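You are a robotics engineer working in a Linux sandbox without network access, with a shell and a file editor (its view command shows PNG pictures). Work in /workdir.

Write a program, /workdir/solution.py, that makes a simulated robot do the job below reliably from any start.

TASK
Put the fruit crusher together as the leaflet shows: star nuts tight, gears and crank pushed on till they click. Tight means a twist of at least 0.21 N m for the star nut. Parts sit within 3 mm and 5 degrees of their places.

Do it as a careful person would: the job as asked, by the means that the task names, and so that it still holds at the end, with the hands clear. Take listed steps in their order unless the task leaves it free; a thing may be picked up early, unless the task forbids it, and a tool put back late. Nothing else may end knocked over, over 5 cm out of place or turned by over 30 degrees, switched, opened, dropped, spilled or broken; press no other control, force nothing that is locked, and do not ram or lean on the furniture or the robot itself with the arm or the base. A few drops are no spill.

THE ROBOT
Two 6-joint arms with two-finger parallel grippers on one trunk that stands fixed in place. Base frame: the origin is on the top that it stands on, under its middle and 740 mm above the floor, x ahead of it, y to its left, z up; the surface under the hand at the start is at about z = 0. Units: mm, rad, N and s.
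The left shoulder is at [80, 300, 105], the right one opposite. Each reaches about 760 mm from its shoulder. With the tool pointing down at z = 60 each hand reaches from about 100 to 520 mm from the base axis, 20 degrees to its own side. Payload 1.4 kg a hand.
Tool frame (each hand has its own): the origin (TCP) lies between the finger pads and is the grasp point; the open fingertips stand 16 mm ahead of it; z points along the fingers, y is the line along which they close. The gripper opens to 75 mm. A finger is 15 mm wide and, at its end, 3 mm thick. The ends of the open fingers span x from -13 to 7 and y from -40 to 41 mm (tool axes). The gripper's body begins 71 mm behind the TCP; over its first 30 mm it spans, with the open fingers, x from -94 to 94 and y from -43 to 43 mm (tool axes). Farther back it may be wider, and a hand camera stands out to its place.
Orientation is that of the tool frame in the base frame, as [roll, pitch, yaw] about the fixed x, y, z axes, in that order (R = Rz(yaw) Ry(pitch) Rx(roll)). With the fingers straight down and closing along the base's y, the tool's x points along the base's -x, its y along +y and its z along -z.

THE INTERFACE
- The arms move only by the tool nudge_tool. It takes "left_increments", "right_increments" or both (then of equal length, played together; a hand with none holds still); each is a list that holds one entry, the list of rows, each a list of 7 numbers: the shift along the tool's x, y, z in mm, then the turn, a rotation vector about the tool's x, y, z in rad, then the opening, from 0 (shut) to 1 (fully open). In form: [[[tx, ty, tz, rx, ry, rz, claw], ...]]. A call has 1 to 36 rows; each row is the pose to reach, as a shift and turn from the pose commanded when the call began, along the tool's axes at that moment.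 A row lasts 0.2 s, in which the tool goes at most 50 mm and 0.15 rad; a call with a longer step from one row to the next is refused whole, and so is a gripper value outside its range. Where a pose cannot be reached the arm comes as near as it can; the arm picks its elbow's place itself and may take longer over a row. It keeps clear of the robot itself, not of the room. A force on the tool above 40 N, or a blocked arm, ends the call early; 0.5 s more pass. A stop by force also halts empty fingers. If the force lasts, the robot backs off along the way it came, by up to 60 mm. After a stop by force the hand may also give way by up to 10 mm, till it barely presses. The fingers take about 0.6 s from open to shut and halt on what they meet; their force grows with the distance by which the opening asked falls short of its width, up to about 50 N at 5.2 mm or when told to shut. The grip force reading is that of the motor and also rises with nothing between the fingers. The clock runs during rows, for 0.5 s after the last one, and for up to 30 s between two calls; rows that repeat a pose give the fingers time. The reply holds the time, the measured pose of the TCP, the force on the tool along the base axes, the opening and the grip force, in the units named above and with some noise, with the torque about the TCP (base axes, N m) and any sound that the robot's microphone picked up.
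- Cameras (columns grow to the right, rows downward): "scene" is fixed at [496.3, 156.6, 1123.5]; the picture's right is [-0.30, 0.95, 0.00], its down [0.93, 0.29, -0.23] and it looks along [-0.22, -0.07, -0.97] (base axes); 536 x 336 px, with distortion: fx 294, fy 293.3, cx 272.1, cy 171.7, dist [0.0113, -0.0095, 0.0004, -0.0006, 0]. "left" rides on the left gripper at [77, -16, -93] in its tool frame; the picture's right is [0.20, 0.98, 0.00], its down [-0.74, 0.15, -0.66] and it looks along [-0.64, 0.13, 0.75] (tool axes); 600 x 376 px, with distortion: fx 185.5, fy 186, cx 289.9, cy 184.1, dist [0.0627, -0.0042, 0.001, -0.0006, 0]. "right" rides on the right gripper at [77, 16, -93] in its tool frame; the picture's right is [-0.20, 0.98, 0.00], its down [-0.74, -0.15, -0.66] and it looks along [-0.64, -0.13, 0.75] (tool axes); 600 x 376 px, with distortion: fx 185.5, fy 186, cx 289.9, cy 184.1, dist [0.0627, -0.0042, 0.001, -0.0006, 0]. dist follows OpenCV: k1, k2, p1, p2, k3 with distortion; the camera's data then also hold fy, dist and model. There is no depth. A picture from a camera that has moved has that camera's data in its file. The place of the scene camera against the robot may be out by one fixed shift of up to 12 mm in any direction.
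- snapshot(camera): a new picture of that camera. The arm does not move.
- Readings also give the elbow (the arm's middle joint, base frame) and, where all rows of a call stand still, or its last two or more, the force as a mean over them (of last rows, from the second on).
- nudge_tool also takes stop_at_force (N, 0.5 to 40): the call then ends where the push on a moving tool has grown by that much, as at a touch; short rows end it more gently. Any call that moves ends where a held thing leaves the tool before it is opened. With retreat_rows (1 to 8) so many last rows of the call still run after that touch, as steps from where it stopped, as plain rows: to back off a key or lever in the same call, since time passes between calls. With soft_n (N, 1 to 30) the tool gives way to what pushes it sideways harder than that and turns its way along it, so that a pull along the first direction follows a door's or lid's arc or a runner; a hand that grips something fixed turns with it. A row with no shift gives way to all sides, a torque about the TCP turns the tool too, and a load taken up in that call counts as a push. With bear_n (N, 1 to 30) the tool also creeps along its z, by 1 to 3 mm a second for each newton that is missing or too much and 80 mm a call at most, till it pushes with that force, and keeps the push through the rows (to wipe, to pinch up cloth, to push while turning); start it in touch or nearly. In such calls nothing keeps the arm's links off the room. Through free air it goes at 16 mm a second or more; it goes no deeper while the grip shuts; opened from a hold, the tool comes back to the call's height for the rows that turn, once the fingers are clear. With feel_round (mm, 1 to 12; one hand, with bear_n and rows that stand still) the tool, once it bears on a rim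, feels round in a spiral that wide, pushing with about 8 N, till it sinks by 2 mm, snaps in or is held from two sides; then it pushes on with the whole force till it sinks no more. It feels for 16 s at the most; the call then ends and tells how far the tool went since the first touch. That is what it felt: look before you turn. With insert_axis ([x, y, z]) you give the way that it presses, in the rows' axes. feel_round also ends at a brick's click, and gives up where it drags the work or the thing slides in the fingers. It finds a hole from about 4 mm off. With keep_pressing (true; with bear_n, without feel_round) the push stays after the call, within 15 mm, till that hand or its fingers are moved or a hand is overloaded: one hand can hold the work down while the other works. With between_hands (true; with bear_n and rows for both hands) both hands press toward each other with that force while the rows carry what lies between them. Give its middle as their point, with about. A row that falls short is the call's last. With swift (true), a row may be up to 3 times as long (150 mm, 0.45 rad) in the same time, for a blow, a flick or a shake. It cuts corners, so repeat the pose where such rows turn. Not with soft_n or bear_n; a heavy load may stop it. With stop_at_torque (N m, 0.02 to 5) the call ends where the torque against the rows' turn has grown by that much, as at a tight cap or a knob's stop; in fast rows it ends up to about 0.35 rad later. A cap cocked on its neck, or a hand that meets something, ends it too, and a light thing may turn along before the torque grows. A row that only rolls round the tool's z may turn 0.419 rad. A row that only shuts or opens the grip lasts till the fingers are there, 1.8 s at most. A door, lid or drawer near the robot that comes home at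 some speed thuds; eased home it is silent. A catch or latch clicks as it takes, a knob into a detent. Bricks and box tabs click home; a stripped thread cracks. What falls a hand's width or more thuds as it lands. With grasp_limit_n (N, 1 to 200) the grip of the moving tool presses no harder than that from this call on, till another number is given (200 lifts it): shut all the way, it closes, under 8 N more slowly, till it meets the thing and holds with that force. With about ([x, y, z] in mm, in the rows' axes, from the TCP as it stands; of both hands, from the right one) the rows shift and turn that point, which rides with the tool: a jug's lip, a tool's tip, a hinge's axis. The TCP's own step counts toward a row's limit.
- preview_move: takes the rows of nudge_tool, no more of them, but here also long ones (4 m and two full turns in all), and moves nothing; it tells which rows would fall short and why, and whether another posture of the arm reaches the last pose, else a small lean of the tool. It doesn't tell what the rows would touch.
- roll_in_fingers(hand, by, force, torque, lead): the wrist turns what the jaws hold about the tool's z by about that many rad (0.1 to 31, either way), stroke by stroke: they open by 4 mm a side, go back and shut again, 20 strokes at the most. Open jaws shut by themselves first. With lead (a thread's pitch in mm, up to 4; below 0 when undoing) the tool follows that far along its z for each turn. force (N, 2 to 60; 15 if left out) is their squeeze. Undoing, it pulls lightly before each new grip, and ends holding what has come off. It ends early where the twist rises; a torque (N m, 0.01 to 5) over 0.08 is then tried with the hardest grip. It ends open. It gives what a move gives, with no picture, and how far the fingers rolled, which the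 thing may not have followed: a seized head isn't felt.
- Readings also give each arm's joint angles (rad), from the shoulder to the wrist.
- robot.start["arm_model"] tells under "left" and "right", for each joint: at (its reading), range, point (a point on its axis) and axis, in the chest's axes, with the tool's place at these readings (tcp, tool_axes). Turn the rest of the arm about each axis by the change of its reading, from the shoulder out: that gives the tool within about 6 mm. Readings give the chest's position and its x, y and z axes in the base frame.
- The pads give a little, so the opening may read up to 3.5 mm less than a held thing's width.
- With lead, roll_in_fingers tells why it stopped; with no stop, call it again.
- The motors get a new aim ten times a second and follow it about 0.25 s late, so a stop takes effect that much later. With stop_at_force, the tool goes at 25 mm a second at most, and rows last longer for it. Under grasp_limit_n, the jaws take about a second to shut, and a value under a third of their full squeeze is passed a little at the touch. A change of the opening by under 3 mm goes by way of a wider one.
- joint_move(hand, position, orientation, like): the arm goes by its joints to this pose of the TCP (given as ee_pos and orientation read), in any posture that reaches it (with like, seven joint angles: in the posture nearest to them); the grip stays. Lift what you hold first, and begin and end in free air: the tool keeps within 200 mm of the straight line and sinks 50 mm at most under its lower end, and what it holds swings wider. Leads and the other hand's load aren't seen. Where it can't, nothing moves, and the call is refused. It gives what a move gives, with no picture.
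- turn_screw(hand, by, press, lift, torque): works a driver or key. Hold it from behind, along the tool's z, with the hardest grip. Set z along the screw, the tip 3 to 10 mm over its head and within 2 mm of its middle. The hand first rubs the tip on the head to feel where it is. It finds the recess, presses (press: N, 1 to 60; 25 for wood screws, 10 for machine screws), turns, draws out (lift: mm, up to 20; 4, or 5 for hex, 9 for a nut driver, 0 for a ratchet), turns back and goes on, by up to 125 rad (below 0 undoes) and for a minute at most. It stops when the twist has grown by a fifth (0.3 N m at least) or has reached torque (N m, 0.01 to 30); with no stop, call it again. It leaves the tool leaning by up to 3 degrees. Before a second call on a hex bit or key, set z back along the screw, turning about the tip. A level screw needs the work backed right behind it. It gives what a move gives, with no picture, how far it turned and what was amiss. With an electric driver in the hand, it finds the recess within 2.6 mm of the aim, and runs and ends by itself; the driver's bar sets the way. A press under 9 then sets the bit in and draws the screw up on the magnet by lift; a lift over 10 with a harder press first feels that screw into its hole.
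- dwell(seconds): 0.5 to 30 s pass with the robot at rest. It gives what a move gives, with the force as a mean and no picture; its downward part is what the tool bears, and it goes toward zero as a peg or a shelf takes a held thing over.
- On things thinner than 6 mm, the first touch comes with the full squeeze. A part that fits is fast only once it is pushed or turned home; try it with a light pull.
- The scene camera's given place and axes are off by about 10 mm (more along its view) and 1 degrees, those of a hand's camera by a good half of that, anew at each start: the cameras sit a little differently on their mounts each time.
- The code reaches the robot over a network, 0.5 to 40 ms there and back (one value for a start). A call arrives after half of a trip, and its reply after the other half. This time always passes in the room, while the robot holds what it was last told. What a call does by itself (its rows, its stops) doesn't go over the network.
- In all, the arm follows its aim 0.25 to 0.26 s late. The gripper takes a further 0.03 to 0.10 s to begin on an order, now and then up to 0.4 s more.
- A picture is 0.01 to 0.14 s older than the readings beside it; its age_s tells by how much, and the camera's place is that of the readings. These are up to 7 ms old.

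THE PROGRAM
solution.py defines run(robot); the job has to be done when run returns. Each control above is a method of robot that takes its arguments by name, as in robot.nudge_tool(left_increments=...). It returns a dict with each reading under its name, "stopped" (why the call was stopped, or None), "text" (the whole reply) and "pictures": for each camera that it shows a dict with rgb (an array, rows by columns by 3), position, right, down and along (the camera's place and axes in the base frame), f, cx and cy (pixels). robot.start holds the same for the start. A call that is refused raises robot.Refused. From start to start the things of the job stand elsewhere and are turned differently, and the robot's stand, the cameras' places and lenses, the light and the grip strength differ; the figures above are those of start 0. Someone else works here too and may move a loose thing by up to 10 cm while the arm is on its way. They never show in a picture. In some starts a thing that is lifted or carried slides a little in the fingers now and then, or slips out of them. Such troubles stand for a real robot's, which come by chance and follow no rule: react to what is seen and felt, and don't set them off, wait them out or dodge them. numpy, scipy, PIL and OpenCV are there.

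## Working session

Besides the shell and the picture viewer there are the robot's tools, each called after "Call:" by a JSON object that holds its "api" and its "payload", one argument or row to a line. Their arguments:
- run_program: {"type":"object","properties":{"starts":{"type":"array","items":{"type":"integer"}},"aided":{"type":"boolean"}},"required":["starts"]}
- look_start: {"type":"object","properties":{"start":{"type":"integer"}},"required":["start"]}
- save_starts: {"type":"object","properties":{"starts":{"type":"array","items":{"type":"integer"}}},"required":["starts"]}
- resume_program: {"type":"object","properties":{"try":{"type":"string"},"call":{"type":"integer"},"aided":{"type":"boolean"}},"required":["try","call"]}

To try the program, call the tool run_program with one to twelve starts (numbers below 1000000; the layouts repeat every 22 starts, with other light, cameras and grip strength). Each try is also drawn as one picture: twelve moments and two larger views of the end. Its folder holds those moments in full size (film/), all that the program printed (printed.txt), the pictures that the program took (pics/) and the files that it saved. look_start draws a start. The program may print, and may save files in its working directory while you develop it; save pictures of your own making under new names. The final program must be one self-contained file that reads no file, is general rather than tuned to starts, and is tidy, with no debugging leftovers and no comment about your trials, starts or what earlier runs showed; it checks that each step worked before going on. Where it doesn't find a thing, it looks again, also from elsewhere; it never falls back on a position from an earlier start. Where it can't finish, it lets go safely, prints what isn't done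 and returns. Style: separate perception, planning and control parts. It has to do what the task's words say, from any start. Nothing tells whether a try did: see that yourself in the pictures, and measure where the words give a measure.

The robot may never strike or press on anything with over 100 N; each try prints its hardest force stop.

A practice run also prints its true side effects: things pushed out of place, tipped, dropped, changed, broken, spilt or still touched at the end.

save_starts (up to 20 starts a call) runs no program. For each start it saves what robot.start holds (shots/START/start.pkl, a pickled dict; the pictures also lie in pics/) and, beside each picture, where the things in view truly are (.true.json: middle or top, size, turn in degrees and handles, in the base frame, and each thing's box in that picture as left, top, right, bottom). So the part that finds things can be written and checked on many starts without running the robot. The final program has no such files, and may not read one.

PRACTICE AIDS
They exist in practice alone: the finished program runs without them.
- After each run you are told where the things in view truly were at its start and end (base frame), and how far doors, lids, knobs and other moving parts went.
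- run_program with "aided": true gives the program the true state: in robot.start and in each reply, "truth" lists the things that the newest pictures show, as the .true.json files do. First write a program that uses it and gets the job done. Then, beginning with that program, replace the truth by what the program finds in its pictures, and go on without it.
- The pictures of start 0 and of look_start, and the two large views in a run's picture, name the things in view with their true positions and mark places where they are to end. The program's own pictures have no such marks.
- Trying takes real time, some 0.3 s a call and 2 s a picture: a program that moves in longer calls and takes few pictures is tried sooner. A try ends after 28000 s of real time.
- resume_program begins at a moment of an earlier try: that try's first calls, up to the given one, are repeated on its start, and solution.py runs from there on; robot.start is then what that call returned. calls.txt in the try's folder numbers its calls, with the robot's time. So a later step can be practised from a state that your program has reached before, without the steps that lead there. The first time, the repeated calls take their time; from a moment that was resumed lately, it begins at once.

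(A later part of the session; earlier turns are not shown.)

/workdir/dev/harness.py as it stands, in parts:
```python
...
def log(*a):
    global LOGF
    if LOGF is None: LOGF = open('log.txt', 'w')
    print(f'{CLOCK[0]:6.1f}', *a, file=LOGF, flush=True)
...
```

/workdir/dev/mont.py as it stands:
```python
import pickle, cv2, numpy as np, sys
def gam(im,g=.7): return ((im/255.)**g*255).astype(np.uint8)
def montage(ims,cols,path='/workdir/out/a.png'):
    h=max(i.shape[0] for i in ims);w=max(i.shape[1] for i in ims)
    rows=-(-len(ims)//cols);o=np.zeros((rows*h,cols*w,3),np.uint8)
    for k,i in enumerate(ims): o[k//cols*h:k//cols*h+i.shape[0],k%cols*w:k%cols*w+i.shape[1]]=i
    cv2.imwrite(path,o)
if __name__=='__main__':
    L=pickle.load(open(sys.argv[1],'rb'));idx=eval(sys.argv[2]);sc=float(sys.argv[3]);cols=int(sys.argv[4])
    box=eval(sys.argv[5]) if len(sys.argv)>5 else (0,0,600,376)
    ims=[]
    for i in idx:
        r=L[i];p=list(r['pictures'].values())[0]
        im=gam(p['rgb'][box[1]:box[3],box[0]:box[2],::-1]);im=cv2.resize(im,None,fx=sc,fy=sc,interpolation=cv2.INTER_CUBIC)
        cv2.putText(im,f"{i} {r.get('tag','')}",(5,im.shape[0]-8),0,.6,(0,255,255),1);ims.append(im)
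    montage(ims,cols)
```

View /workdir/runs/021_start1/film.png

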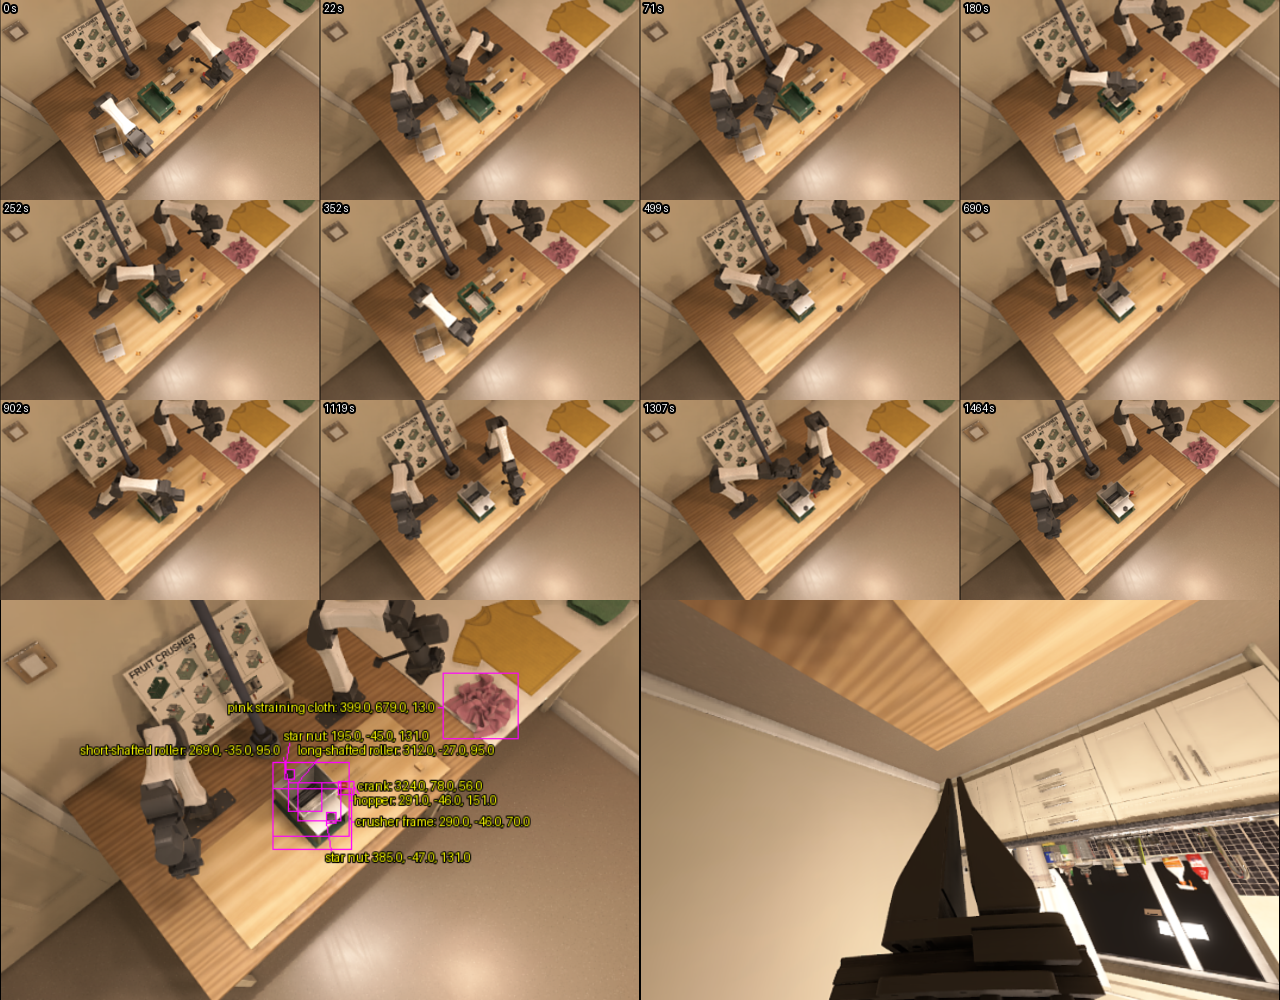

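```bash
cd /workdir/runs; awk '$1>=929' 021_start1/log.txt | grep -v "settle\|frame e\|hopper e" | sed 's/array//; s/  */ /g' | cut -c1-175 | head -150
```

```text
 929.4 DONE 9 star nut [ 0. 0. 2.6 -0. -0. -0. ] (([ 95., 0., 119.]), 127.0, 0) [([290.0, -40.0], 90.0)]
 929.4 STATE 9 call 438
 929.4 == white gear left lies [161.1 203.4 20.2] grip [ 0. 0.4 -0.9] [ 0. -3.3 25.5] final [314.2 52.4 98. ] [ 0.1 -0.9 -0.4] 8.2 cpu119
 938.2 p107l gear e0.70 t0.20 sh1.00 len335 d [-0.4 -0.5 -0.5] [-0.5 -0.2 0.7] 
 939.6 p108l gear e0.63 t0.10 sh0.95 len384 d [-0.1 -0.2 0.1] [-0.4 0.1 0.3] 
 948.4 p109l gear e0.63 t0.04 sh0.74 len342 d [-1.8 -0. 1.1] [0.3 1.7 0.4] 
 948.4 took gap 20.0 inhand [-0.1 0. -0.4 1.3 -0.1 0. ] (([-133., 243., 37.]), 97.0, 29)
 948.4 == white gear left held [160.6 203.2 50.9] grip [-0. 0.4 -0.9] [ 0.1 -2.7 26. ] final [314.6 52.8 97.5] [ 0.1 -0.9 -0.3] 8.2 cpu122
 957.2 p110l gear e0.63 t0.04 sh0.74 len342 d [ 0. 0.1 -0.1] [ 0.4 -0.1 0.3] 
 959.5 p111l gear e0.63 t0.01 sh0.73 len342 d [-0.2 0.7 -0.4] [ 0.8 -0.3 -1.4] 
 965.0 p112r gear e0.78 t0.26 sh0.89 len257 d [-0. -1.9 0.5] [-0.6 -0.2 1. ] 
 965.0 align [ 0.3 46.3 1. ] [ 0.5 -0.1 -0.3] F [ 3.4 1.4 -0.2] gap 20.0 (([ 22., 124., 83.]), 0.0, 90)
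 969.0 poise 43.0 [ 1.3 43.2 1.3] [-0.1 -0. 0. ] F [ 1.4 0.2 -2.8] gap 20.0 (([ 22., 124., 83.]), 0.0, 90)
 971.1 push 31.0 1 2 [-1.2 30.4 0.4] [-0.4 0.1 -0.4] F [0.1 3.6 1.5] gap 20.0 (([ 22., 124., 83.]), 0.0, 90)
 974.0 push 0 1 3 [-1.4 -1.1 0.4] [-0.3 0.1 -0.6] F [-2.2 2.9 -1.1] gap 20.0 (([ 22., 124., 83.]), 0.0, 90)
 975.0 #464 nudge_tool: None heard: snap
 977.2 #466 nudge_tool: None heard: pop
 977.2 push 7.6987670268534885 -1 3 [-0.5 7.2 0.5] [ 0.1 0.2 -0. ] F [ 0. -2.7 -0.6] gap 20.0 (([ 22., 124., 83.]), 0.0, 90)
 977.9 bring_home [-0.5 6.6 0.8] [ 0.1 0.2 -0. ] F [ 1. 0.5 -0.5] gap 20.0 (([ 22., 124., 83.]), 0.0, 90)
 982.9 poise 43.0 [ 1.5 45. 0.9] [-0.2 -0.1 0.1] F [4. 1.1 0.5] gap 20.0 (([ 22., 124., 83.]), 0.0, 90)
 985.2 push 31.0 1 2 [-0.2 30.1 0.6] [-0.6 0.3 -0.3] F [0.5 2.6 2.7] gap 20.0 (([ 22., 124., 83.]), 0.0, 90)
 988.1 push 0 1 3 [-0.1 -0.5 0.5] [-0.4 0.2 -0.7] F [-3.3 3.3 -0.2] gap 20.0 (([ 22., 124., 83.]), 0.0, 90)
 989.2 #474 nudge_tool: None heard: snap
 991.4 #476 nudge_tool: None heard: pop
 991.4 push 7.945016169524848 -1 3 [-0.2 6.5 1. ] [-0.2 -0.1 -0.2] F [ 3.7 -2.5 -1.7] gap 20.0 (([ 22., 124., 83.]), 0.0, 90)
 992.1 bring_home [-0.9 5.5 1.1] [-0.2 -0.1 -0.4] F [ 1.5 -0.1 0. ] gap 20.0 (([ 22., 124., 83.]), 0.0, 90)
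 995.2 poise 43.0 [ 0.1 43.8 -1.3] [-0. 0. -0.] F [-4.3 -1.5 0. ] gap 20.0 (([ 22., 124., 83.]), 0.0, 90)
 997.4 push 31.0 1 2 [ 1. 34.6 0.1] [-0.5 0.8 -0. ] F [-1.7 6.4 4. ] gap 20.0 (([ 22., 124., 83.]), 0.0, 90)
1000.5 push 0 1 3 [-0.6 -0.7 0.5] [-0.6 -0.4 -0.6] F [-1.5 2.7 2. ] gap 20.0 (([ 22., 124., 83.]), 0.0, 90)
1001.4 #482 nudge_tool: None heard: snap
1003.7 #484 nudge_tool: None heard: pop
1003.7 push 7.617123767065394 -1 3 [-0.2 5.9 0.3] [-0.5 -0.2 -0.3] F [ 0.1 -2.8 -3.8] gap 20.0 (([ 22., 124., 83.]), 0.0, 90)
1004.4 bring_home [-0.4 5.7 0.6] [-0.5 -0.1 -0.4] F [ 1. -0.5 0.2] gap 20.0 (([ 22., 124., 83.]), 0.0, 90)
1007.5 poise 43.0 [-0.7 44.5 -0.6] [0.1 0.2 0.2] F [-4. -1.2 -0.6] gap 20.0 (([ 22., 124., 83.]), 0.0, 90)
1009.6 push 31.0 1 2 [-0.7 31. 0.5] [-0.3 -0.3 -0.4] F [-0.7 1.6 1.9] gap 20.0 (([ 22., 124., 83.]), 0.0, 90)
1012.5 push 0 1 3 [-1.5 -0.2 0.5] [-0.3 -0.3 -0.3] F [-1.2 2.9 1.5] gap 20.0 (([ 22., 124., 83.]), 0.0, 90)
1013.5 #490 nudge_tool: None heard: snap
1015.7 #492 nudge_tool: None heard: pop
1015.7 push 7.6257842743695505 -1 3 [-0.8 7.3 0.4] [-0.2 -0.4 0.1] F [ 1.6 -3.6 -2.1] gap 20.0 (([ 22., 124., 83.]), 0.0, 90)
1016.5 bring_home [-0.9 7.2 0.5] [-0.3 -0.3 0.1] F [ 1.1 -1.2 -0.6] gap 20.0 (([ 22., 124., 83.]), 0.0, 90)
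1019.5 poise 43.0 [-1.3 44.3 0.4] [0.1 0.1 0. ] F [-4.3 -1.3 -0.6] gap 20.0 (([ 22., 124., 83.]), 0.0, 90)
1021.7 push 31.0 1 2 [-1.2 31.2 1.1] [-0.2 -0. -0.5] F [0.2 1.1 2.8] gap 20.0 (([ 22., 124., 83.]), 0.0, 90)
1024.6 push 0 1 3 [-1.8 0.5 0.4] [-0.3 0.2 -0.3] F [-1.7 3.4 0.9] gap 20.0 (([ 22., 124., 83.]), 0.0, 90)
1025.5 #498 nudge_tool: None heard: snap
1027.8 #500 nudge_tool: None heard: pop
1027.8 push 8.373518277645005 -1 3 [-0.9 7.7 0.7] [-0. 0. 0.1] F [ 3.5 -1.9 -1.4] gap 19.6 (([ 22., 124., 83.]), 0.0, 90)
1028.5 bring_home [-1.4 7. 0.8] [-0. 0.1 0.1] F [-0.4 -1. 0.5] gap 19.6 (([ 22., 124., 83.]), 0.0, 90)
1033.4 poise 43.0 [ 0.7 44.1 2. ] [-0.1 -0.1 0.1] F [ 3.1 0.8 -0.3] gap 19.6 (([ 22., 124., 83.]), 0.0, 90)
1035.6 push 31.0 1 2 [-1.6 30.4 0.6] [-0.4 0.3 -0.7] F [1. 2.5 2.2] gap 19.6 (([ 22., 124., 83.]), 0.0, 90)
1038.5 push 0 1 3 [-0.8 -0.7 0.3] [-0.2 0.4 -0.5] F [-3.1 3. -0.2] gap 19.6 (([ 22., 124., 83.]), 0.0, 90)
1039.4 #508 nudge_tool: None heard: snap
1041.8 #510 nudge_tool: None heard: pop
1041.8 push 7.737447978748193 -1 3 [1.1 6.7 0.4] [0.1 0.3 0.1] F [ 3.3 -3.4 -0.2] gap 19.6 (([ 22., 124., 83.]), 0.0, 90)
1042.5 bring_home [0.9 6.2 0.4] [0.1 0.2 0.1] F [-0.6 0. -0.9] gap 19.6 (([ 22., 124., 83.]), 0.0, 90)
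1044.7 p113l gear e0.62 t0.01 sh0.72 len334 d [ 0.1 1.3 -0.2] [ 1.1 -0.9 -0.1] 
1047.5 p114r gear e0.82 t0.26 sh0.90 len248 d [ 0. -1.3 0.4] [-0.5 1.5 0.6] 
1047.5 align [ 0.2 45.9 1.2] [ 0.5 -0.2 0.4] F [ 0.9 -2.7 -2. ] gap 19.6 (([ 22., 124., 84.]), 1.0, 90)
1051.4 poise 43.0 [ 0.2 43.8 0.6] [ 0.1 -0.2 -0.1] F [ 5.4 2.4 -1.8] gap 19.6 (([ 22., 124., 84.]), 1.0, 90)
1053.5 push 31.0 1 2 [-0.4 31.2 1.1] [-0.4 0. -0.6] F [0.2 2. 2.7] gap 19.6 (([ 22., 124., 84.]), 1.0, 90)
1056.5 push 0 1 3 [-1.1 -0.9 0.6] [-0.7 -0.1 -0.6] F [-1.4 2.7 2.1] gap 19.6 (([ 22., 124., 84.]), 1.0, 90)
1057.4 #522 nudge_tool: None heard: snap
1059.7 #524 nudge_tool: None heard: pop
1059.7 push 7.30219237503556 -1 3 [-0.7 6.3 0.4] [-0.1 0.3 -0. ] F [ 1.2 -0.6 -2.4] gap 19.6 (([ 22., 124., 84.]), 1.0, 90)
1060.4 bring_home [-1.3 5.4 0.2] [-0.2 0.4 -0.2] F [2.2 1.4 1.5] gap 19.6 (([ 22., 124., 84.]), 1.0, 90)
1065.3 poise 43.0 [ 3.7 43.5 0.3] [ 0. -0.2 0.1] F [0.6 0. 2.7] gap 19.6 (([ 22., 124., 84.]), 1.0, 90)
1067.5 push 31.0 1 2 [ 1.4 31.5 0.2] [-0.4 0.3 -0.4] F [0.3 2.5 2.1] gap 19.6 (([ 22., 124., 84.]), 1.0, 90)
1070.4 push 0 1 3 [ 1.2 -1.5 0.6] [-0.4 0.2 -0.6] F [-3.2 3.8 -0.3] gap 19.6 (([ 22., 124., 84.]), 1.0, 90)
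1071.3 #532 nudge_tool: None heard: snap
1073.6 #534 nudge_tool: None heard: pop
1073.6 push 7.662281309303779 -1 3 [1.9 6.3 0.5] [-0.1 0.2 0. ] F [ 3.7 -3.4 -0.4] gap 19.6 (([ 22., 124., 84.]), 1.0, 90)
1074.3 bring_home [1.5 5.7 0.8] [-0.2 0.3 -0. ] F [ 0.9 -0.4 -0.4] gap 19.6 (([ 22., 124., 84.]), 1.0, 90)
1076.5 poise 43.0 [ 1.3 43.2 -1.4] [ 0.2 -0.2 0.1] F [-0.4 -1.6 -2.1] gap 19.6 (([ 22., 124., 84.]), 1.0, 90)
1078.6 push 31.0 1 2 [ 1.3 29.8 0.6] [-0.7 -0.3 -0.7] F [0.9 3. 3. ] gap 19.6 (([ 22., 124., 84.]), 1.0, 90)
1081.3 push 0 1 3 [-0.2 -1.6 0.3] [-0.4 -0.1 -0.5] F [-3.6 3.8 0.2] gap 19.6 (([ 22., 124., 84.]), 1.0, 90)
1082.2 #539 nudge_tool: None heard: snap
1084.5 #541 nudge_tool: None heard: pop
1084.5 push 7.474296837181498 -1 3 [0.8 3.9 0.5] [-0.5 -0.1 -0.4] F [ 4.5 -4.8 -2.9] gap 19.6 (([ 22., 124., 84.]), 1.0, 90)
1087.1 bring_home [0.6 0.9 0.7] [-0.7 -0.2 -0.6] F [-2.5 3.5 1.4] gap 19.6 (([ 22., 124., 84.]), 1.0, 90)
1090.4 p115l gear e0.56 t0.27 sh0.87 len301 d [0.4 1.4 0.4] [-1.9 -0.1 0.5] 
1095.2 p116r gear e0.87 t0.08 sh0.77 len211 d [-0.3 -0.7 -0.4] [ 1.6 0.2 -0.5] 
1095.2 DONE 10 white gear [ 0.2 -0.4 0.3 -0.4 -0. 0. ] (([22., 79., 82.]), 0.0, 90) [([290.0, -40.0], 90.0)]
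1095.2 STATE 10 call 549
1095.2 == black gear left lies [507.4 142.6 18.9] grip [ 0. 0.7 -0.7] [ 0. -7.1 24.9] rest [457.3 151.8 36.9] [ 0.7 -0.2 -0.7] 13.6 cpu129
1105.5 p117l gear e0.73 t0.60 sh1.00 len313 d [-0.6 -0.1 -0. ] [-0.9 -0.6 -1.3] 
1107.0 p118l gear e0.72 t0.50 sh1.00 len336 d [-0.3 -0.6 -0.2] [-5.5 -0.3 -9.6] 
1114.6 p119l gear e0.76 t0.70 sh0.84 len302 d [ 0.1 0.4 -0.3] [ 0.4 -0.5 0.2] 
1114.6 took gap 20.7 inhand [-0.5 0.1 -0.4 0.1 0.5 0.3] (([212., 183., 36.]), -159.0, 29)
1114.6 == black gear left held [505.3 142.4 48.2] grip [ 0. 0.7 -0.7] [ 0.2 -7.1 25.3] rest [457.2 151.6 37.3] [ 0.7 -0.2 -0.7] 13.2 cpu129
1119.5 p120l gear e0.73 t0.84 sh0.84 len303 d [0. 0. 0.] [-0.2 -0.3 0.1] 
1125.8 p121l gear e0.81 t0.67 sh1.00 len308 d [1.8 0.1 0.4] [0.2 0.5 0.6] 
1125.8 == black gear left lies [467.7 148.1 22.2] grip [ 0. 0.4 -0.9] [ 0. -3.3 25.5] final [270.9 52.5 98.1] [-0. -0.9 -0.4] 8.7 cpu130
1133.0 p122l gear e0.60 t0.26 sh1.00 len358 d [-2.6 -0.7 1.4] [-0.7 0.3 -0.3] 
1135.4 p123l gear e0.63 t0.34 sh0.95 len386 d [ 0.4 -0.6 0.5] [-0.3 0.2 4.8] 
1139.3 p124l gear e0.72 t0.27 sh0.77 len339 d [ 0.1 -0.5 1.2] [ 0.6 -0.2 0.3] 
1139.3 took gap 20.7 inhand [-0.2 -0.1 0.1 -0.7 0.1 0.1] (([174., 188., 37.]), -154.0, 0)
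1139.3 == black gear left held [467. 147.5 51.1] grip [ 0. 0.4 -0.9] [ 0.2 -3.5 25.4] final [271.5 52.3 98.3] [-0. -0.9 -0.4] 8.3 cpu131
1150.5 p125l gear e0.49 t0.28 sh0.77 len337 d [-0. 0.8 -0.2] [ 0. -0.1 -0.1] 
1152.9 p126l gear e0.47 t0.29 sh0.77 len337 d [-0.1 0.7 -0.1] [-0. 0. -0.5] 
1158.5 p127r gear e0.78 t0.66 sh0.85 len244 d [ 0.3 -2.7 0.5] [ 0.5 0.4 -0. ] 
1158.5 align [-1.1 24.6 -1.5] [ 0.1 0.7 -0.6] F [-0.4 1.8 1. ] gap 20.7 (([-22., 103., 81.]), -1.0, 90)
1162.4 poise 24.0 [ 1.4 24.1 0.4] [0.1 0.1 0.3] F [ 0.9 -0.2 -2.7] gap 20.7 (([-22., 103., 81.]), -1.0, 90)
1164.5 push 12.0 1 2 [-0.5 11. 0.8] [-0.4 0.1 -0.3] F [0.1 2. 2. ] gap 20.7 (([-22., 103., 81.]), -1.0, 90)
1166.0 push 0 1 3 [-0.4 -0.8 0.8] [-0.4 0.1 -0.1] F [-2.1 3.5 -1. ] gap 20.7 (([-22., 103., 81.]), -1.0, 90)
1167.0 #593 nudge_tool: None heard: snap
1169.2 #595 nudge_tool: None heard: pop
1169.2 push 7.968039461298929 -1 3 [-0.1 7.3 0.5] [ 0. -0.1 0.4] F [ 1.7 -2.7 -0.5] gap 20.7 (([-22., 103., 81.]), -1.0, 90)
1170.0 bring_home [-0. 6.6 1.1] [-0.1 -0.1 0.4] F [ 0.7 0.3 -1. ] gap 20.7 (([-22., 103., 81.]), -1.0, 90)
1172.4 poise 24.0 [ 1.8 24.6 -0.2] [-0. -0. -0.1] F [-1.4 -0.6 -0.5] gap 20.7 (([-22., 103., 81.]), -1.0, 90)
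1174.5 push 12.0 1 2 [ 3.5 17.3 -0.6] [0.4 0.9 1.1] F [0.3 8.7 3. ] gap 20.7 (([-22., 103., 81.]), -1.0, 90)
1175.7 poise 24.0 [ 0.4 23.2 -1.4] [ 0.3 -0.1 -0.1] F [ 2.6 -2.1 -0.2] gap 20.7 (([-22., 103., 81.]), -1.0, 90)
1177.6 push 12.0 1 2 [-0.3 16.9 -2. ] [-0.2 1.8 0.8] F [-0.1 10.2 4.9] gap 20.7 (([-22., 103., 81.]), -1.0, 90)
1181.5 poise 24.0 [-0.3 23.6 0.5] [-0.1 -0.2 0.3] F [ 2.5 -0.3 -0.4] gap 20.7 (([-22., 103., 81.]), -1.0, 90)
1183.5 push 12.0 1 2 [-2. 16.8 -1.6] [-0. 2. 1.] F [ 0.1 12.2 6. ] gap 20.7 (([-22., 103., 81.]), -1.0, 90)
1187.4 poise 24.0 [ 1.4 23.5 3.9] [-0.2 -0.5 0.4] F [ 3. -0.1 1. ] gap 20.7 (([-22., 103., 81.]), -1.0, 90)
1189.5 push 12.0 1 2 [-0.8 10.6 1.5] [-0.4 -0.2 -0. ] F [1.2 3.1 2.8] gap 20.7 (([-22., 103., 81.]), -1.0, 90)
1191.0 push 0 1 3 [-1.3 -1.3 1.1] [-0.5 0.1 -0.3] F [-1.8 3.4 -1.4] gap 20.7 (([-22., 103., 81.]), -1.0, 90)
1192.0 #613 nudge_tool: None heard: snap
1194.2 #615 nudge_tool: None heard: pop
1194.2 push 7.686069816589708 -1 3 [0.7 6.5 1.3] [ 0.2 -0. 0.5] F [-2.4 -3. -2.1] gap 20.7 (([-22., 103., 81.]), -1.0, 90)
1195.0 bring_home [-0.1 5.8 1.2] [0.2 0.1 0.4] F [-0.8 1.5 0.2] gap 20.7 (([-22., 103., 81.]), -1.0, 90)
1199.3 poise 24.0 [ 1.2 24.3 2.6] [-0.2 -0.3 0.2] F [3.1 0.2 0.5] gap 20.7 (([-22., 103., 81.]), -1.0, 90)
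1201.4 push 12.0 1 2 [ 0.6 11.3 1.5] [-0.5 0.1 0. ] F [-2.9 1.4 -0.5] gap 20.7 (([-22., 103., 81.]), -1.0, 90)
1202.9 push 0 1 3 [-0.1 -1.1 0.8] [-0.3 0.3 -0.3] F [-1.6 3.3 -1. ] gap 20.7 (([-22., 103., 81.]), -1.0, 90)
1203.9 #623 nudge_tool: None heard: snap
1206.1 #625 nudge_tool: None heard: pop
1206.1 push 7.393218857409366 -1 3 [0.1 7.1 0.7] [ 0.2 -0.1 0.2] F [ 1.9 -2.6 0. ] gap 20.7 (([-22., 103., 81.]), -1.0, 90)
1206.8 bring_home [0.4 6.5 1.3] [ 0.1 -0.2 0.2] F [1.3 0.9 0.7] gap 20.7 (([-22., 103., 81.]), -1.0, 90)
1208.4 p128l gear e0.49 t0.27 sh0.77 len334 d [-0.3 1.6 -0.3] [-0.4 -0.3 -0.6] 
1211.1 p129r gear e0.81 t0.54 sh0.90 len261 d [ 0.4 -1.4 0.3] [1.1 0.5 0.5] 
1211.1 align [ 0.8 26.1 0.5] [ 0.4 -0.4 0.3] F [ 0.4 -2.6 -2.5] gap 20.7 (([-20., 104., 83.]), 0.0, 90)
1215.0 poise 24.0 [ 1.3 24.7 -0.3] [ 0.2 -0.2 0.1] F [-2.9 1. -0.5] gap 20.7 (([-20., 104., 83.]), 0.0, 90)
1217.2 push 12.0 1 2 [-0.6 9.6 1.4] [-0.6 -0.1 -0.6] F [0.3 1.8 1.3] gap 20.7 (([-20., 104., 83.]), 0.0, 90)
1218.7 push 0 1 3 [-0.5 -1.4 0.7] [-0.6 -0.1 -0.5] F [0.3 2.9 2.1] gap 20.7 (([-20., 104., 83.]), 0.0, 90)
1219.6 #637 nudge_tool: None heard: snap
1221.9 #639 nudge_tool: None heard: pop
1221.9 push 7.05294424044385 -1 3 [-0.7 5.7 0.4] [ 0. 0. -0.2] F [ 0.6 -3.4 -2.5] gap 20.7 (([-20., 104., 83.]), 0.0, 90)
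1225.4 bring_home [-0.5 0.7 0.7] [-0.2 -0.1 -0.3] F [ 1. 0.4 -0.9] gap 20.7 (([-20., 104., 83.]), 0.0, 90)
1228.2 p130l gear e0.75 t0.45 sh0.85 len254 d [ 0.1 -0.5 1. ] [-3.7 0. 1.5] 
1228.2 DONE 11 black gear [ 0.3 -1.5 -0.3 -3.1 -1.3 -0. ] (([-21., 79., 82.]), 0.0, 90) [([290.0, -40.0], 90.0)]
1228.2 STATE 11 call 646
1228.2 == crank left lies [371.4 317.3 37.4] grip [ 0.5 0. -0.9] [-4.5 0. 19.3] final [314.4 66.1 98.7] [ 0.2 -0.9 -0.4] 9.4 cpu138
1238.8 p131l crank e0.54 t0.59 sh1.00 len351 d [-0.1 0.1 0.4] [-0.2 -0.4 -0.3] 
1240.3 p132l crank e0.56 t0.46 sh1.00 len367 d [ 0.3 -0.7 0.4] [-0. -0.1 -0.2] 
1246.1 p133l crank e0.52 t0.22 sh0.69 len270 d [-0.2 -0.7 -0.8] [ 1.1 3.3 -1.3] 
1246.1 took gap 20.7 inhand [-1.4 -0.6 0.9 -1.6 2.5 -1.7] (([ 77., 358., 55.]), -56.0, 15)
1246.1 == crank left held [372.3 316.8 66.5] grip [ 0.5 0. -0.8] [-3.9 -0. 18.3] final [314.8 65.1 98.1] [ 0.2 -0.8 -0.5] 8.8 cpu139
1254.4 p134l crank e0.63 t0.35 sh0.68 len298 d [-3.8 1. 8.2] [ 0.5 -1. 1.4] WIDE from 0.39 
1254.4 !! SETBACK the crank lies 9 mm and 2 degrees from where it did advance:3005 > advance:2831 > run:2523 > carry:2401 > check_steady:2361 Setback the crank lies 9 mm and 2
1256.4 == crank left held [329.8 118.9 73.3] grip [ 0.5 0.1 -0.9] [ 4.5 0.5 17.7] final [318.6 64.3 90.6] [ 0.2 -0.9 -0.5] 7.4 cpu141
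1257.8 p135l crank e0.64 t0.37 sh0.68 len301 d [-0.2 -0.1 0.4] [ 0.3 -0.1 0.1] 
```

```bash
cd /workdir/runs; cat > /workdir/dev/lg.sh <<'E'
#!/bin/bash
# lg.sh run t0 t1 [maxlines]
awk -v a=$2 -v b=$3 '$1>=a && $1<=b' /workdir/runs/$1/log.txt | grep -v "${SKIP:-settle\|frame e\|hopper e\|board e\|STATE}" | sed 's/array//; s/np.float64//g; s/  */ /g; s/(\[/[/g; s/\])/]/g; s/\[ /[/g; s/ \]/]/g; s/nudge_tool: //; s/advance:[0-9]* > //g' | cut -c1-${W:-150} | head -${4:-80}
E
chmod +x /workdir/dev/lg.sh; /workdir/dev/lg.sh 021_start1 1257 1500 | grep -v poise | cut -c1-100; grep -h "heard" 021_start8/log.txt | awk '{printf "%s:%s ", $1,$6}'
```

```text
1257.8 p135l crank e0.64 t0.37 sh0.68 len301 d [-0.2 -0.1 0.4] [0.3 -0.1 0.1] 
1259.1 p136l crank e0.61 t0.38 sh0.67 len294 d [-0.1 0.2 0.4] [-0.4 0. -0.2] 
1264.0 p137r crank e0.57 t0.19 sh0.69 len254 d [0.9 -2.5 -4.7] [0.3 0.1 0.3] 
1264.0 align [2. 26.1 -5.2] [0.1 0.3 0.5] F [2.6 2.2 1.5] gap 20.7 ([40., 146., 48.], 0.0, 89)
1270.4 push 11.0 1 2 [1.3 14.6 0.4] [-0.4 0.7 0.6] F [1.8 7.4 1.4] gap 20.7 ([40., 146., 48.], 0.0, 
1272.1 push 0 1 3 [1.6 13.6 0.] [-1.1 1.7 1.5] F [-2.4 21.7 4.4] gap 20.7 ([40., 146., 48.], 0.0, 89
1280.2 push 24.49246656935034 -1 3 [-0.3 22.4 -0.6] [0.3 0.1 0.1] F [0.5 -1.7 -2.7] gap 20.7 ([40., 
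1280.9 bring_home [-0.9 21. -0.4] [0.3 0.4 0.] F [1.7 1. -2.3] gap 20.7 ([40., 146., 48.], 0.0, 89)
1284.7 push 11.0 1 2 [1.9 14.1 2.6] [-0.4 -0.4 0.2] F [2.1 6.5 1.5] gap 20.7 ([40., 146., 48.], 0.0,
1286.4 push 0 1 3 [1.9 13.2 2.] [-1.3 0.9 1.1] F [-5.2 22. 5.5] gap 20.7 ([40., 146., 48.], 0.0, 89)
1294.5 push 23.966666840835842 -1 3 [1.2 22.7 -1.5] [0.3 0.1 0.3] F [0. -2.4 -3.1] gap 20.7 ([40., 1
1295.3 bring_home [1.6 21.1 -0.5] [0.1 -0.3 0.2] F [-1.6 0.2 -0.2] gap 20.7 ([40., 146., 48.], 0.0, 
1299.0 push 11.0 1 2 [0.5 13.9 -1.] [-0.6 0.4 0.1] F [0.3 7.2 1.9] gap 20.7 ([40., 146., 48.], 0.0, 
1300.8 push 0 1 3 [0.5 12.6 -1.4] [-1.1 1.9 1.] F [-2.9 20.4 4.6] gap 20.7 ([40., 146., 48.], 0.0, 8
1308.9 push 23.44369388657458 -1 3 [0.1 21.8 -2.5] [0.3 0.4 0.2] F [0.1 -2.1 -2.4] gap 20.7 ([40., 1
1309.6 bring_home [-0.1 20.1 -2.2] [0.2 0.5 0.1] F [0.4 0.6 -1.1] gap 20.7 ([40., 146., 48.], 0.0, 8
1315.2 push 11.0 1 2 [-0.3 13.5 0.9] [-0.5 -0.1 0.3] F [-2.5 5.6 4.2] gap 20.7 ([40., 146., 48.], 0.
1317.0 push 0 1 3 [0.3 12.1 0.3] [-1.1 1.3 1.3] F [-4.7 19.9 5.5] gap 20.7 ([40., 146., 48.], 0.0, 8
1325.1 push 22.722650755444008 -1 3 [-0.7 20.7 -2.2] [0.3 0.1 0.1] F [-0.5 -2. -3.9] gap 20.7 ([40.,
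1326.0 bring_home [-0.9 18.9 -1.4] [0.2 -0.1 -0.] F [0.6 1.3 -3.4] gap 20.7 ([40., 146., 48.], 0.0, 
1328.9 push 11.0 1 2 [-1.2 12.9 1.4] [-0.5 0.4 -0.1] F [-0.3 6.5 2.2] gap 20.7 ([40., 146., 48.], 0.
1330.6 push 0 1 3 [-1.2 11.8 1.1] [-1.1 1.6 0.7] F [-2.6 18.5 4.4] gap 20.7 ([40., 146., 48.], 0.0, 
1338.7 push 22.124380565630332 -1 3 [-1.4 19.7 1.2] [0.1 -0. -0.] F [-0.1 -1.8 -4.2] gap 20.7 ([40.,
1339.4 bring_home [-0.4 17.8 3.2] [-0.2 -0.5 0.] F [1.7 1.1 0.5] gap 20.7 ([40., 146., 48.], 0.0, 89
1345.3 push 11.0 1 2 [-0.1 12.3 1.4] [-0.4 0.7 -0.1] F [0.6 5.1 1.9] gap 20.7 ([40., 146., 48.], 0.0
1347.0 push 0 1 3 [-0. 11. 1.] [-1. 1.8 0.7] F [-2.5 19.2 4.] gap 20.7 ([40., 146., 48.], 0.0, 89)
1355.1 push 21.69427891505424 -1 3 [0.4 20.4 -0.2] [0.3 0.1 0.1] F [0.4 -2.2 -3.3] gap 20.7 ([40., 1
1355.8 bring_home [0.8 19.1 0.4] [0.2 -0.2 0.2] F [-0.8 -0.5 -1.1] gap 20.7 ([40., 146., 48.], 0.0, 
1357.0 p138l crank e0.63 t0.35 sh0.68 len296 d [-0.7 0.6 1.9] [-0.6 0.1 -0.1] 
1360.5 p139r crank e0.71 t0.59 sh0.27 len89 d [3.2 -0.9 -4.6] [0.7 0.3 1.3] WIDE from 0.42 
1360.5 align [-0.3 24.6 -2.5] [0.5 0.9 0.5] F [-0.3 -1.6 -2.5] gap 20.7 ([39., 147., 53.], -1.0, 89)
1366.9 push 11.0 1 2 [-0.5 12. 0.5] [-0.4 -0.1 -0.1] F [-2.5 4.7 2.1] gap 20.7 ([39., 147., 53.], -1
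1368.7 push 0 1 3 [0.4 10.8 -0.] [-1.1 1.3 1.] F [0.2 17.4 4.7] gap 20.7 ([39., 147., 53.], -1.0, 89
1376.7 push 21.11502335555231 -1 3 [-0.3 19.8 -0.8] [0.3 0.2 0.2] F [0. -1.7 -3.8] gap 20.7 ([39., 1
1377.5 bring_home [0.5 19.3 0.1] [0.1 0.1 0.4] F [-2. -1.8 -0.7] gap 20.7 ([39., 147., 53.], -1.0, 8
1383.3 push 11.0 1 2 [2.6 10.8 1.7] [-0.4 -0.2 -0.1] F [1.2 3.8 2.6] gap 20.7 ([39., 147., 53.], -1.
1384.9 push 0 1 3 [2.4 9.8 1.4] [-1.2 1. 0.7] F [-2.9 17.2 3.6] gap 20.7 ([39., 147., 53.], -1.0, 89
1393.0 push 20.384639634935894 -1 3 [2.1 18.6 -1.7] [0.2 0.1 0.3] F [-0.6 -1.2 -4.4] gap 20.7 ([39.,
1393.8 bring_home [2.4 17. -0.8] [-0. -0.2 0.3] F [-2.6 -0.5 0.4] gap 20.7 ([39., 147., 53.], -1.0, 
1399.6 push 11.0 1 2 [0.8 10.7 -2.1] [-0.5 0. -0.1] F [0.3 3.5 2.8] gap 20.7 ([39., 147., 53.], -1.0
1401.2 push 0 1 3 [0.8 9.4 -2.1] [-0.9 1.2 0.7] F [-5.5 17.3 0.5] gap 20.7 ([39., 147., 53.], -1.0, 
1409.3 push 19.879414959001167 -1 3 [1.4 18.5 -2.6] [0.2 -0.1 0.5] F [0.9 -1.7 -3.9] gap 20.7 ([39.,
1410.0 bring_home [0.8 17.2 -2.7] [0.2 0.2 0.4] F [2.8 1. -1.2] gap 20.7 ([39., 147., 53.], -1.0, 89
1415.8 push 11.0 1 2 [-0.3 9.9 -1.3] [-0.7 0. -0.2] F [0. 3.8 2.3] gap 20.7 ([39., 147., 53.], -1.0,
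1417.4 push 0 1 3 [-0.5 9. -1.6] [-1.2 0.8 0.6] F [-2.2 15.5 2.7] gap 20.7 ([39., 147., 53.], -1.0, 
1425.5 push 19.193336654906403 -1 3 [-0.5 17.6 -3.4] [0. 0.3 0.3] F [-0.7 -1.7 -2.9] gap 20.7 ([39.,
1426.2 bring_home [-0.2 15.9 -2.1] [-0.2 -0.1 0.2] F [-2.3 0.1 -1.1] gap 20.7 ([39., 147., 53.], -1.
1429.2 push 11.0 1 2 [-0.5 9.6 1.4] [-0.4 -0.2 -0.1] F [-1.8 2.1 0.7] gap 20.7 ([39., 147., 53.], -1
1430.8 push 0 1 3 [-1.1 -1.7 3.6] [-0.9 -0.7 -0.5] F [0.7 2.7 3.6] gap 20.7 ([39., 147., 53.], -1.0,
1431.7 #807 None heard: snap
1434.0 #809 None heard: pop
1434.0 push 5.595503953119916 -1 3 [-0.3 2.8 3.1] [-0.2 -0.7 0.2] F [1.2 -1.5 -0.5] gap 21.1 ([39., 
1437.5 bring_home [1. -1.5 3.7] [-0.5 -0.4 0.5] F [-1.6 2.1 1.9] gap 20.7 ([39., 147., 53.], -1.0, 8
1444.9 p140l crank e0.38 t0.22 sh0.99 len324 d [0. -0.1 -1.6] [-2.5 0.5 -1.8] UNSEEN
1450.0 p141r crank e0.31 t0.07 sh0.38 len229 d [-4.1 1.8 1.9] [1.1 1.2 1.7] UNSEEN
1450.0 DONE 12 crank [0. -0. -0. -0. -0. 0.] ([34., 124., 44.], -141.0, 107) [[290.0, -46.0], 89.0)]
1175.8:snap 1178.1:pop 1228.8:snap 1231.0:pop 1238.1:snap 1240.4:pop 1253.3:snap 1255.6:pop 1262.5:snap 1264.8:pop 1271.7:snap 1273.9:pop 1287.4:snap 1289.6:pop 1320.4:snap 1322.7:pop 1333.5:snap 1335.8:pop 1346.6:snap 1348.8:pop 1359.7:snap 1362.0:pop 1371.7:snap 1373.9:pop 1404.0:snap 1406.4:pop 1417.2:snap 1419.5:pop 1430.5:snap 1432.7:pop 1443.5:snap 1445.8:pop 1475.0:snap 1477.3:pop 1488.1:snap 1490.4:pop 1500.3:snap 1502.5:pop 1552.9:snap 1555.3:pop 1561.9:snap 1564.2:pop 1573.7:snap 1576.0:pop 1584.5:snap 1586.8:pop 1592.8:snap 1595.0:pop 1603.8:snap 1606.0:pop 1616.1:snap 1618.3:pop 
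```

```bash
cd /workdir/dev; cat ov.py | head -12; ./lg.sh 021_start8 1508 1565 | grep -v poise | cut -c1-120; python ov.py 4 021_start1:132_crank,133_crank,136_crank,137_crank,139_crank,140_crank 021_start8:$(cd ../runs/021_start8/ov; ls | grep crank | tail -5 | sed 's/.jpg//' | paste -sd,) && echo ok
```

```text
# python dev/ov.py cols run:pattern ...   montage of overlays
import sys,glob,cv2
from mont import montage
fs=[]
for a in sys.argv[2:]:
    r,p=a.split(':')
    for q in p.split(','): fs+=sorted(glob.glob(f'/workdir/runs/{r}/ov/{q}*.jpg'))
print(len(fs));montage([cv2.imread(f) for f in fs[:24]],int(sys.argv[1]))
1508.8 p139l gear e0.50 t0.76 sh0.86 len273 d [-0.6 0.8 0.7] [-0. -0.1 -0.3] 
1508.8 DONE 11 black gear [-0.8 -0.2 0.6 0.1 0.2 -0.] ([-22., 78., 82.], -1.0, 90) [[290.0, 10.0], 90.0)]
1508.8 == crank left lies [410.1 314. 37.5] grip [0.4 0. -0.9] [-3.4 0. 19.8] final [317. 109.3 97.9] [0. -0.9 -0.4] 8.6
1521.2 p140l crank e0.54 t0.69 sh1.00 len346 d [-0.5 0.6 0.4] [0. -0.1 0.1] 
1522.7 p141l crank e0.53 t0.67 sh1.00 len364 d [0.2 0.2 -0.2] [0.1 -0. -0.] 
1526.8 p142l crank e0.58 t0.20 sh0.91 len334 d [1.6 0. -0.1] [0.7 -0.4 1.7] 
1526.8 took gap 21.1 inhand [1.6 -0.3 0.5 0.3 -0.2 1.7] ([113., 311., 55.], -8.0, 15)
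1526.8 == crank left held [409.1 313.5 67.] grip [0.4 -0. -0.9] [-5. 0.5 19.3] final [316.4 108.6 99.4] [0. -0.9 -0.4] 7
1533.7 p143l crank e0.60 t0.20 sh0.91 len338 d [-0.2 -0.2 0.] [1.6 -0.2 0.4] 
1536.3 p144l crank e0.60 t0.17 sh0.93 len341 d [-0.2 -0.5 -0.9] [0.7 -0.6 0.9] 
1543.3 p145r crank e0.52 t0.06 sh0.87 len444 d [1.3 -0.5 1.3] [-0.7 -0.3 0.3] 
1543.3 align [-1.3 25.1 -1.1] [0.6 -0.6 1.3] F [2.8 2.2 -2.3] gap 21.1 ([20., 145., 53.], -89.0, 92)
1550.4 push 11.0 1 2 [0.2 10.8 0.4] [0.2 -0.1 0.2] F [4.9 3.4 -3.1] gap 21.1 ([20., 145., 53.], -89.0, 92)
1552.0 push 0 1 3 [0.5 1.3 0.6] [0.3 -0.3 0.3] F [3. 4. -1.2] gap 21.1 ([20., 145., 53.], -89.0, 92)
1552.9 #942 None heard: snap
1555.3 #944 None heard: pop
1555.3 push 10.796977187053415 -1 3 [1. 10.5 -0.7] [0.5 0.1 0.1] F [-2.9 -2.2 -0.1] gap 21.1 ([20., 145., 53.], -89.0, 9
1556.0 bring_home [0.9 10.1 -0.2] [0.5 0.1 0.1] F [1.4 -0.2 -1.7] gap 21.1 ([20., 145., 53.], -89.0, 92)
1559.5 push 11.0 1 2 [2.2 11.9 0.] [0.3 -0.5 0.4] F [4.4 3.4 -1.] gap 21.1 ([20., 145., 53.], -89.0, 92)
1561.0 push 0 1 3 [0.9 1.2 0.5] [0.2 -0.3 0.2] F [3.1 2.9 -2.6] gap 21.1 ([20., 145., 53.], -89.0, 92)
1561.9 #949 None heard: snap
1564.2 #951 None heard: pop
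1564.2 push 10.722415270157782 -1 3 [1.5 10.5 -0.6] [0.4 0.5 0.4] F [-3.6 -1.8 -0.2] gap 21.1 ([20., 145., 53.], -89.0, 
1565.0 bring_home [1.4 10.1 -0.4] [0.4 0.3 0.4] F [1.1 0. -1.] gap 21.1 ([20., 145., 53.], -89.0, 92)
11
ok
```

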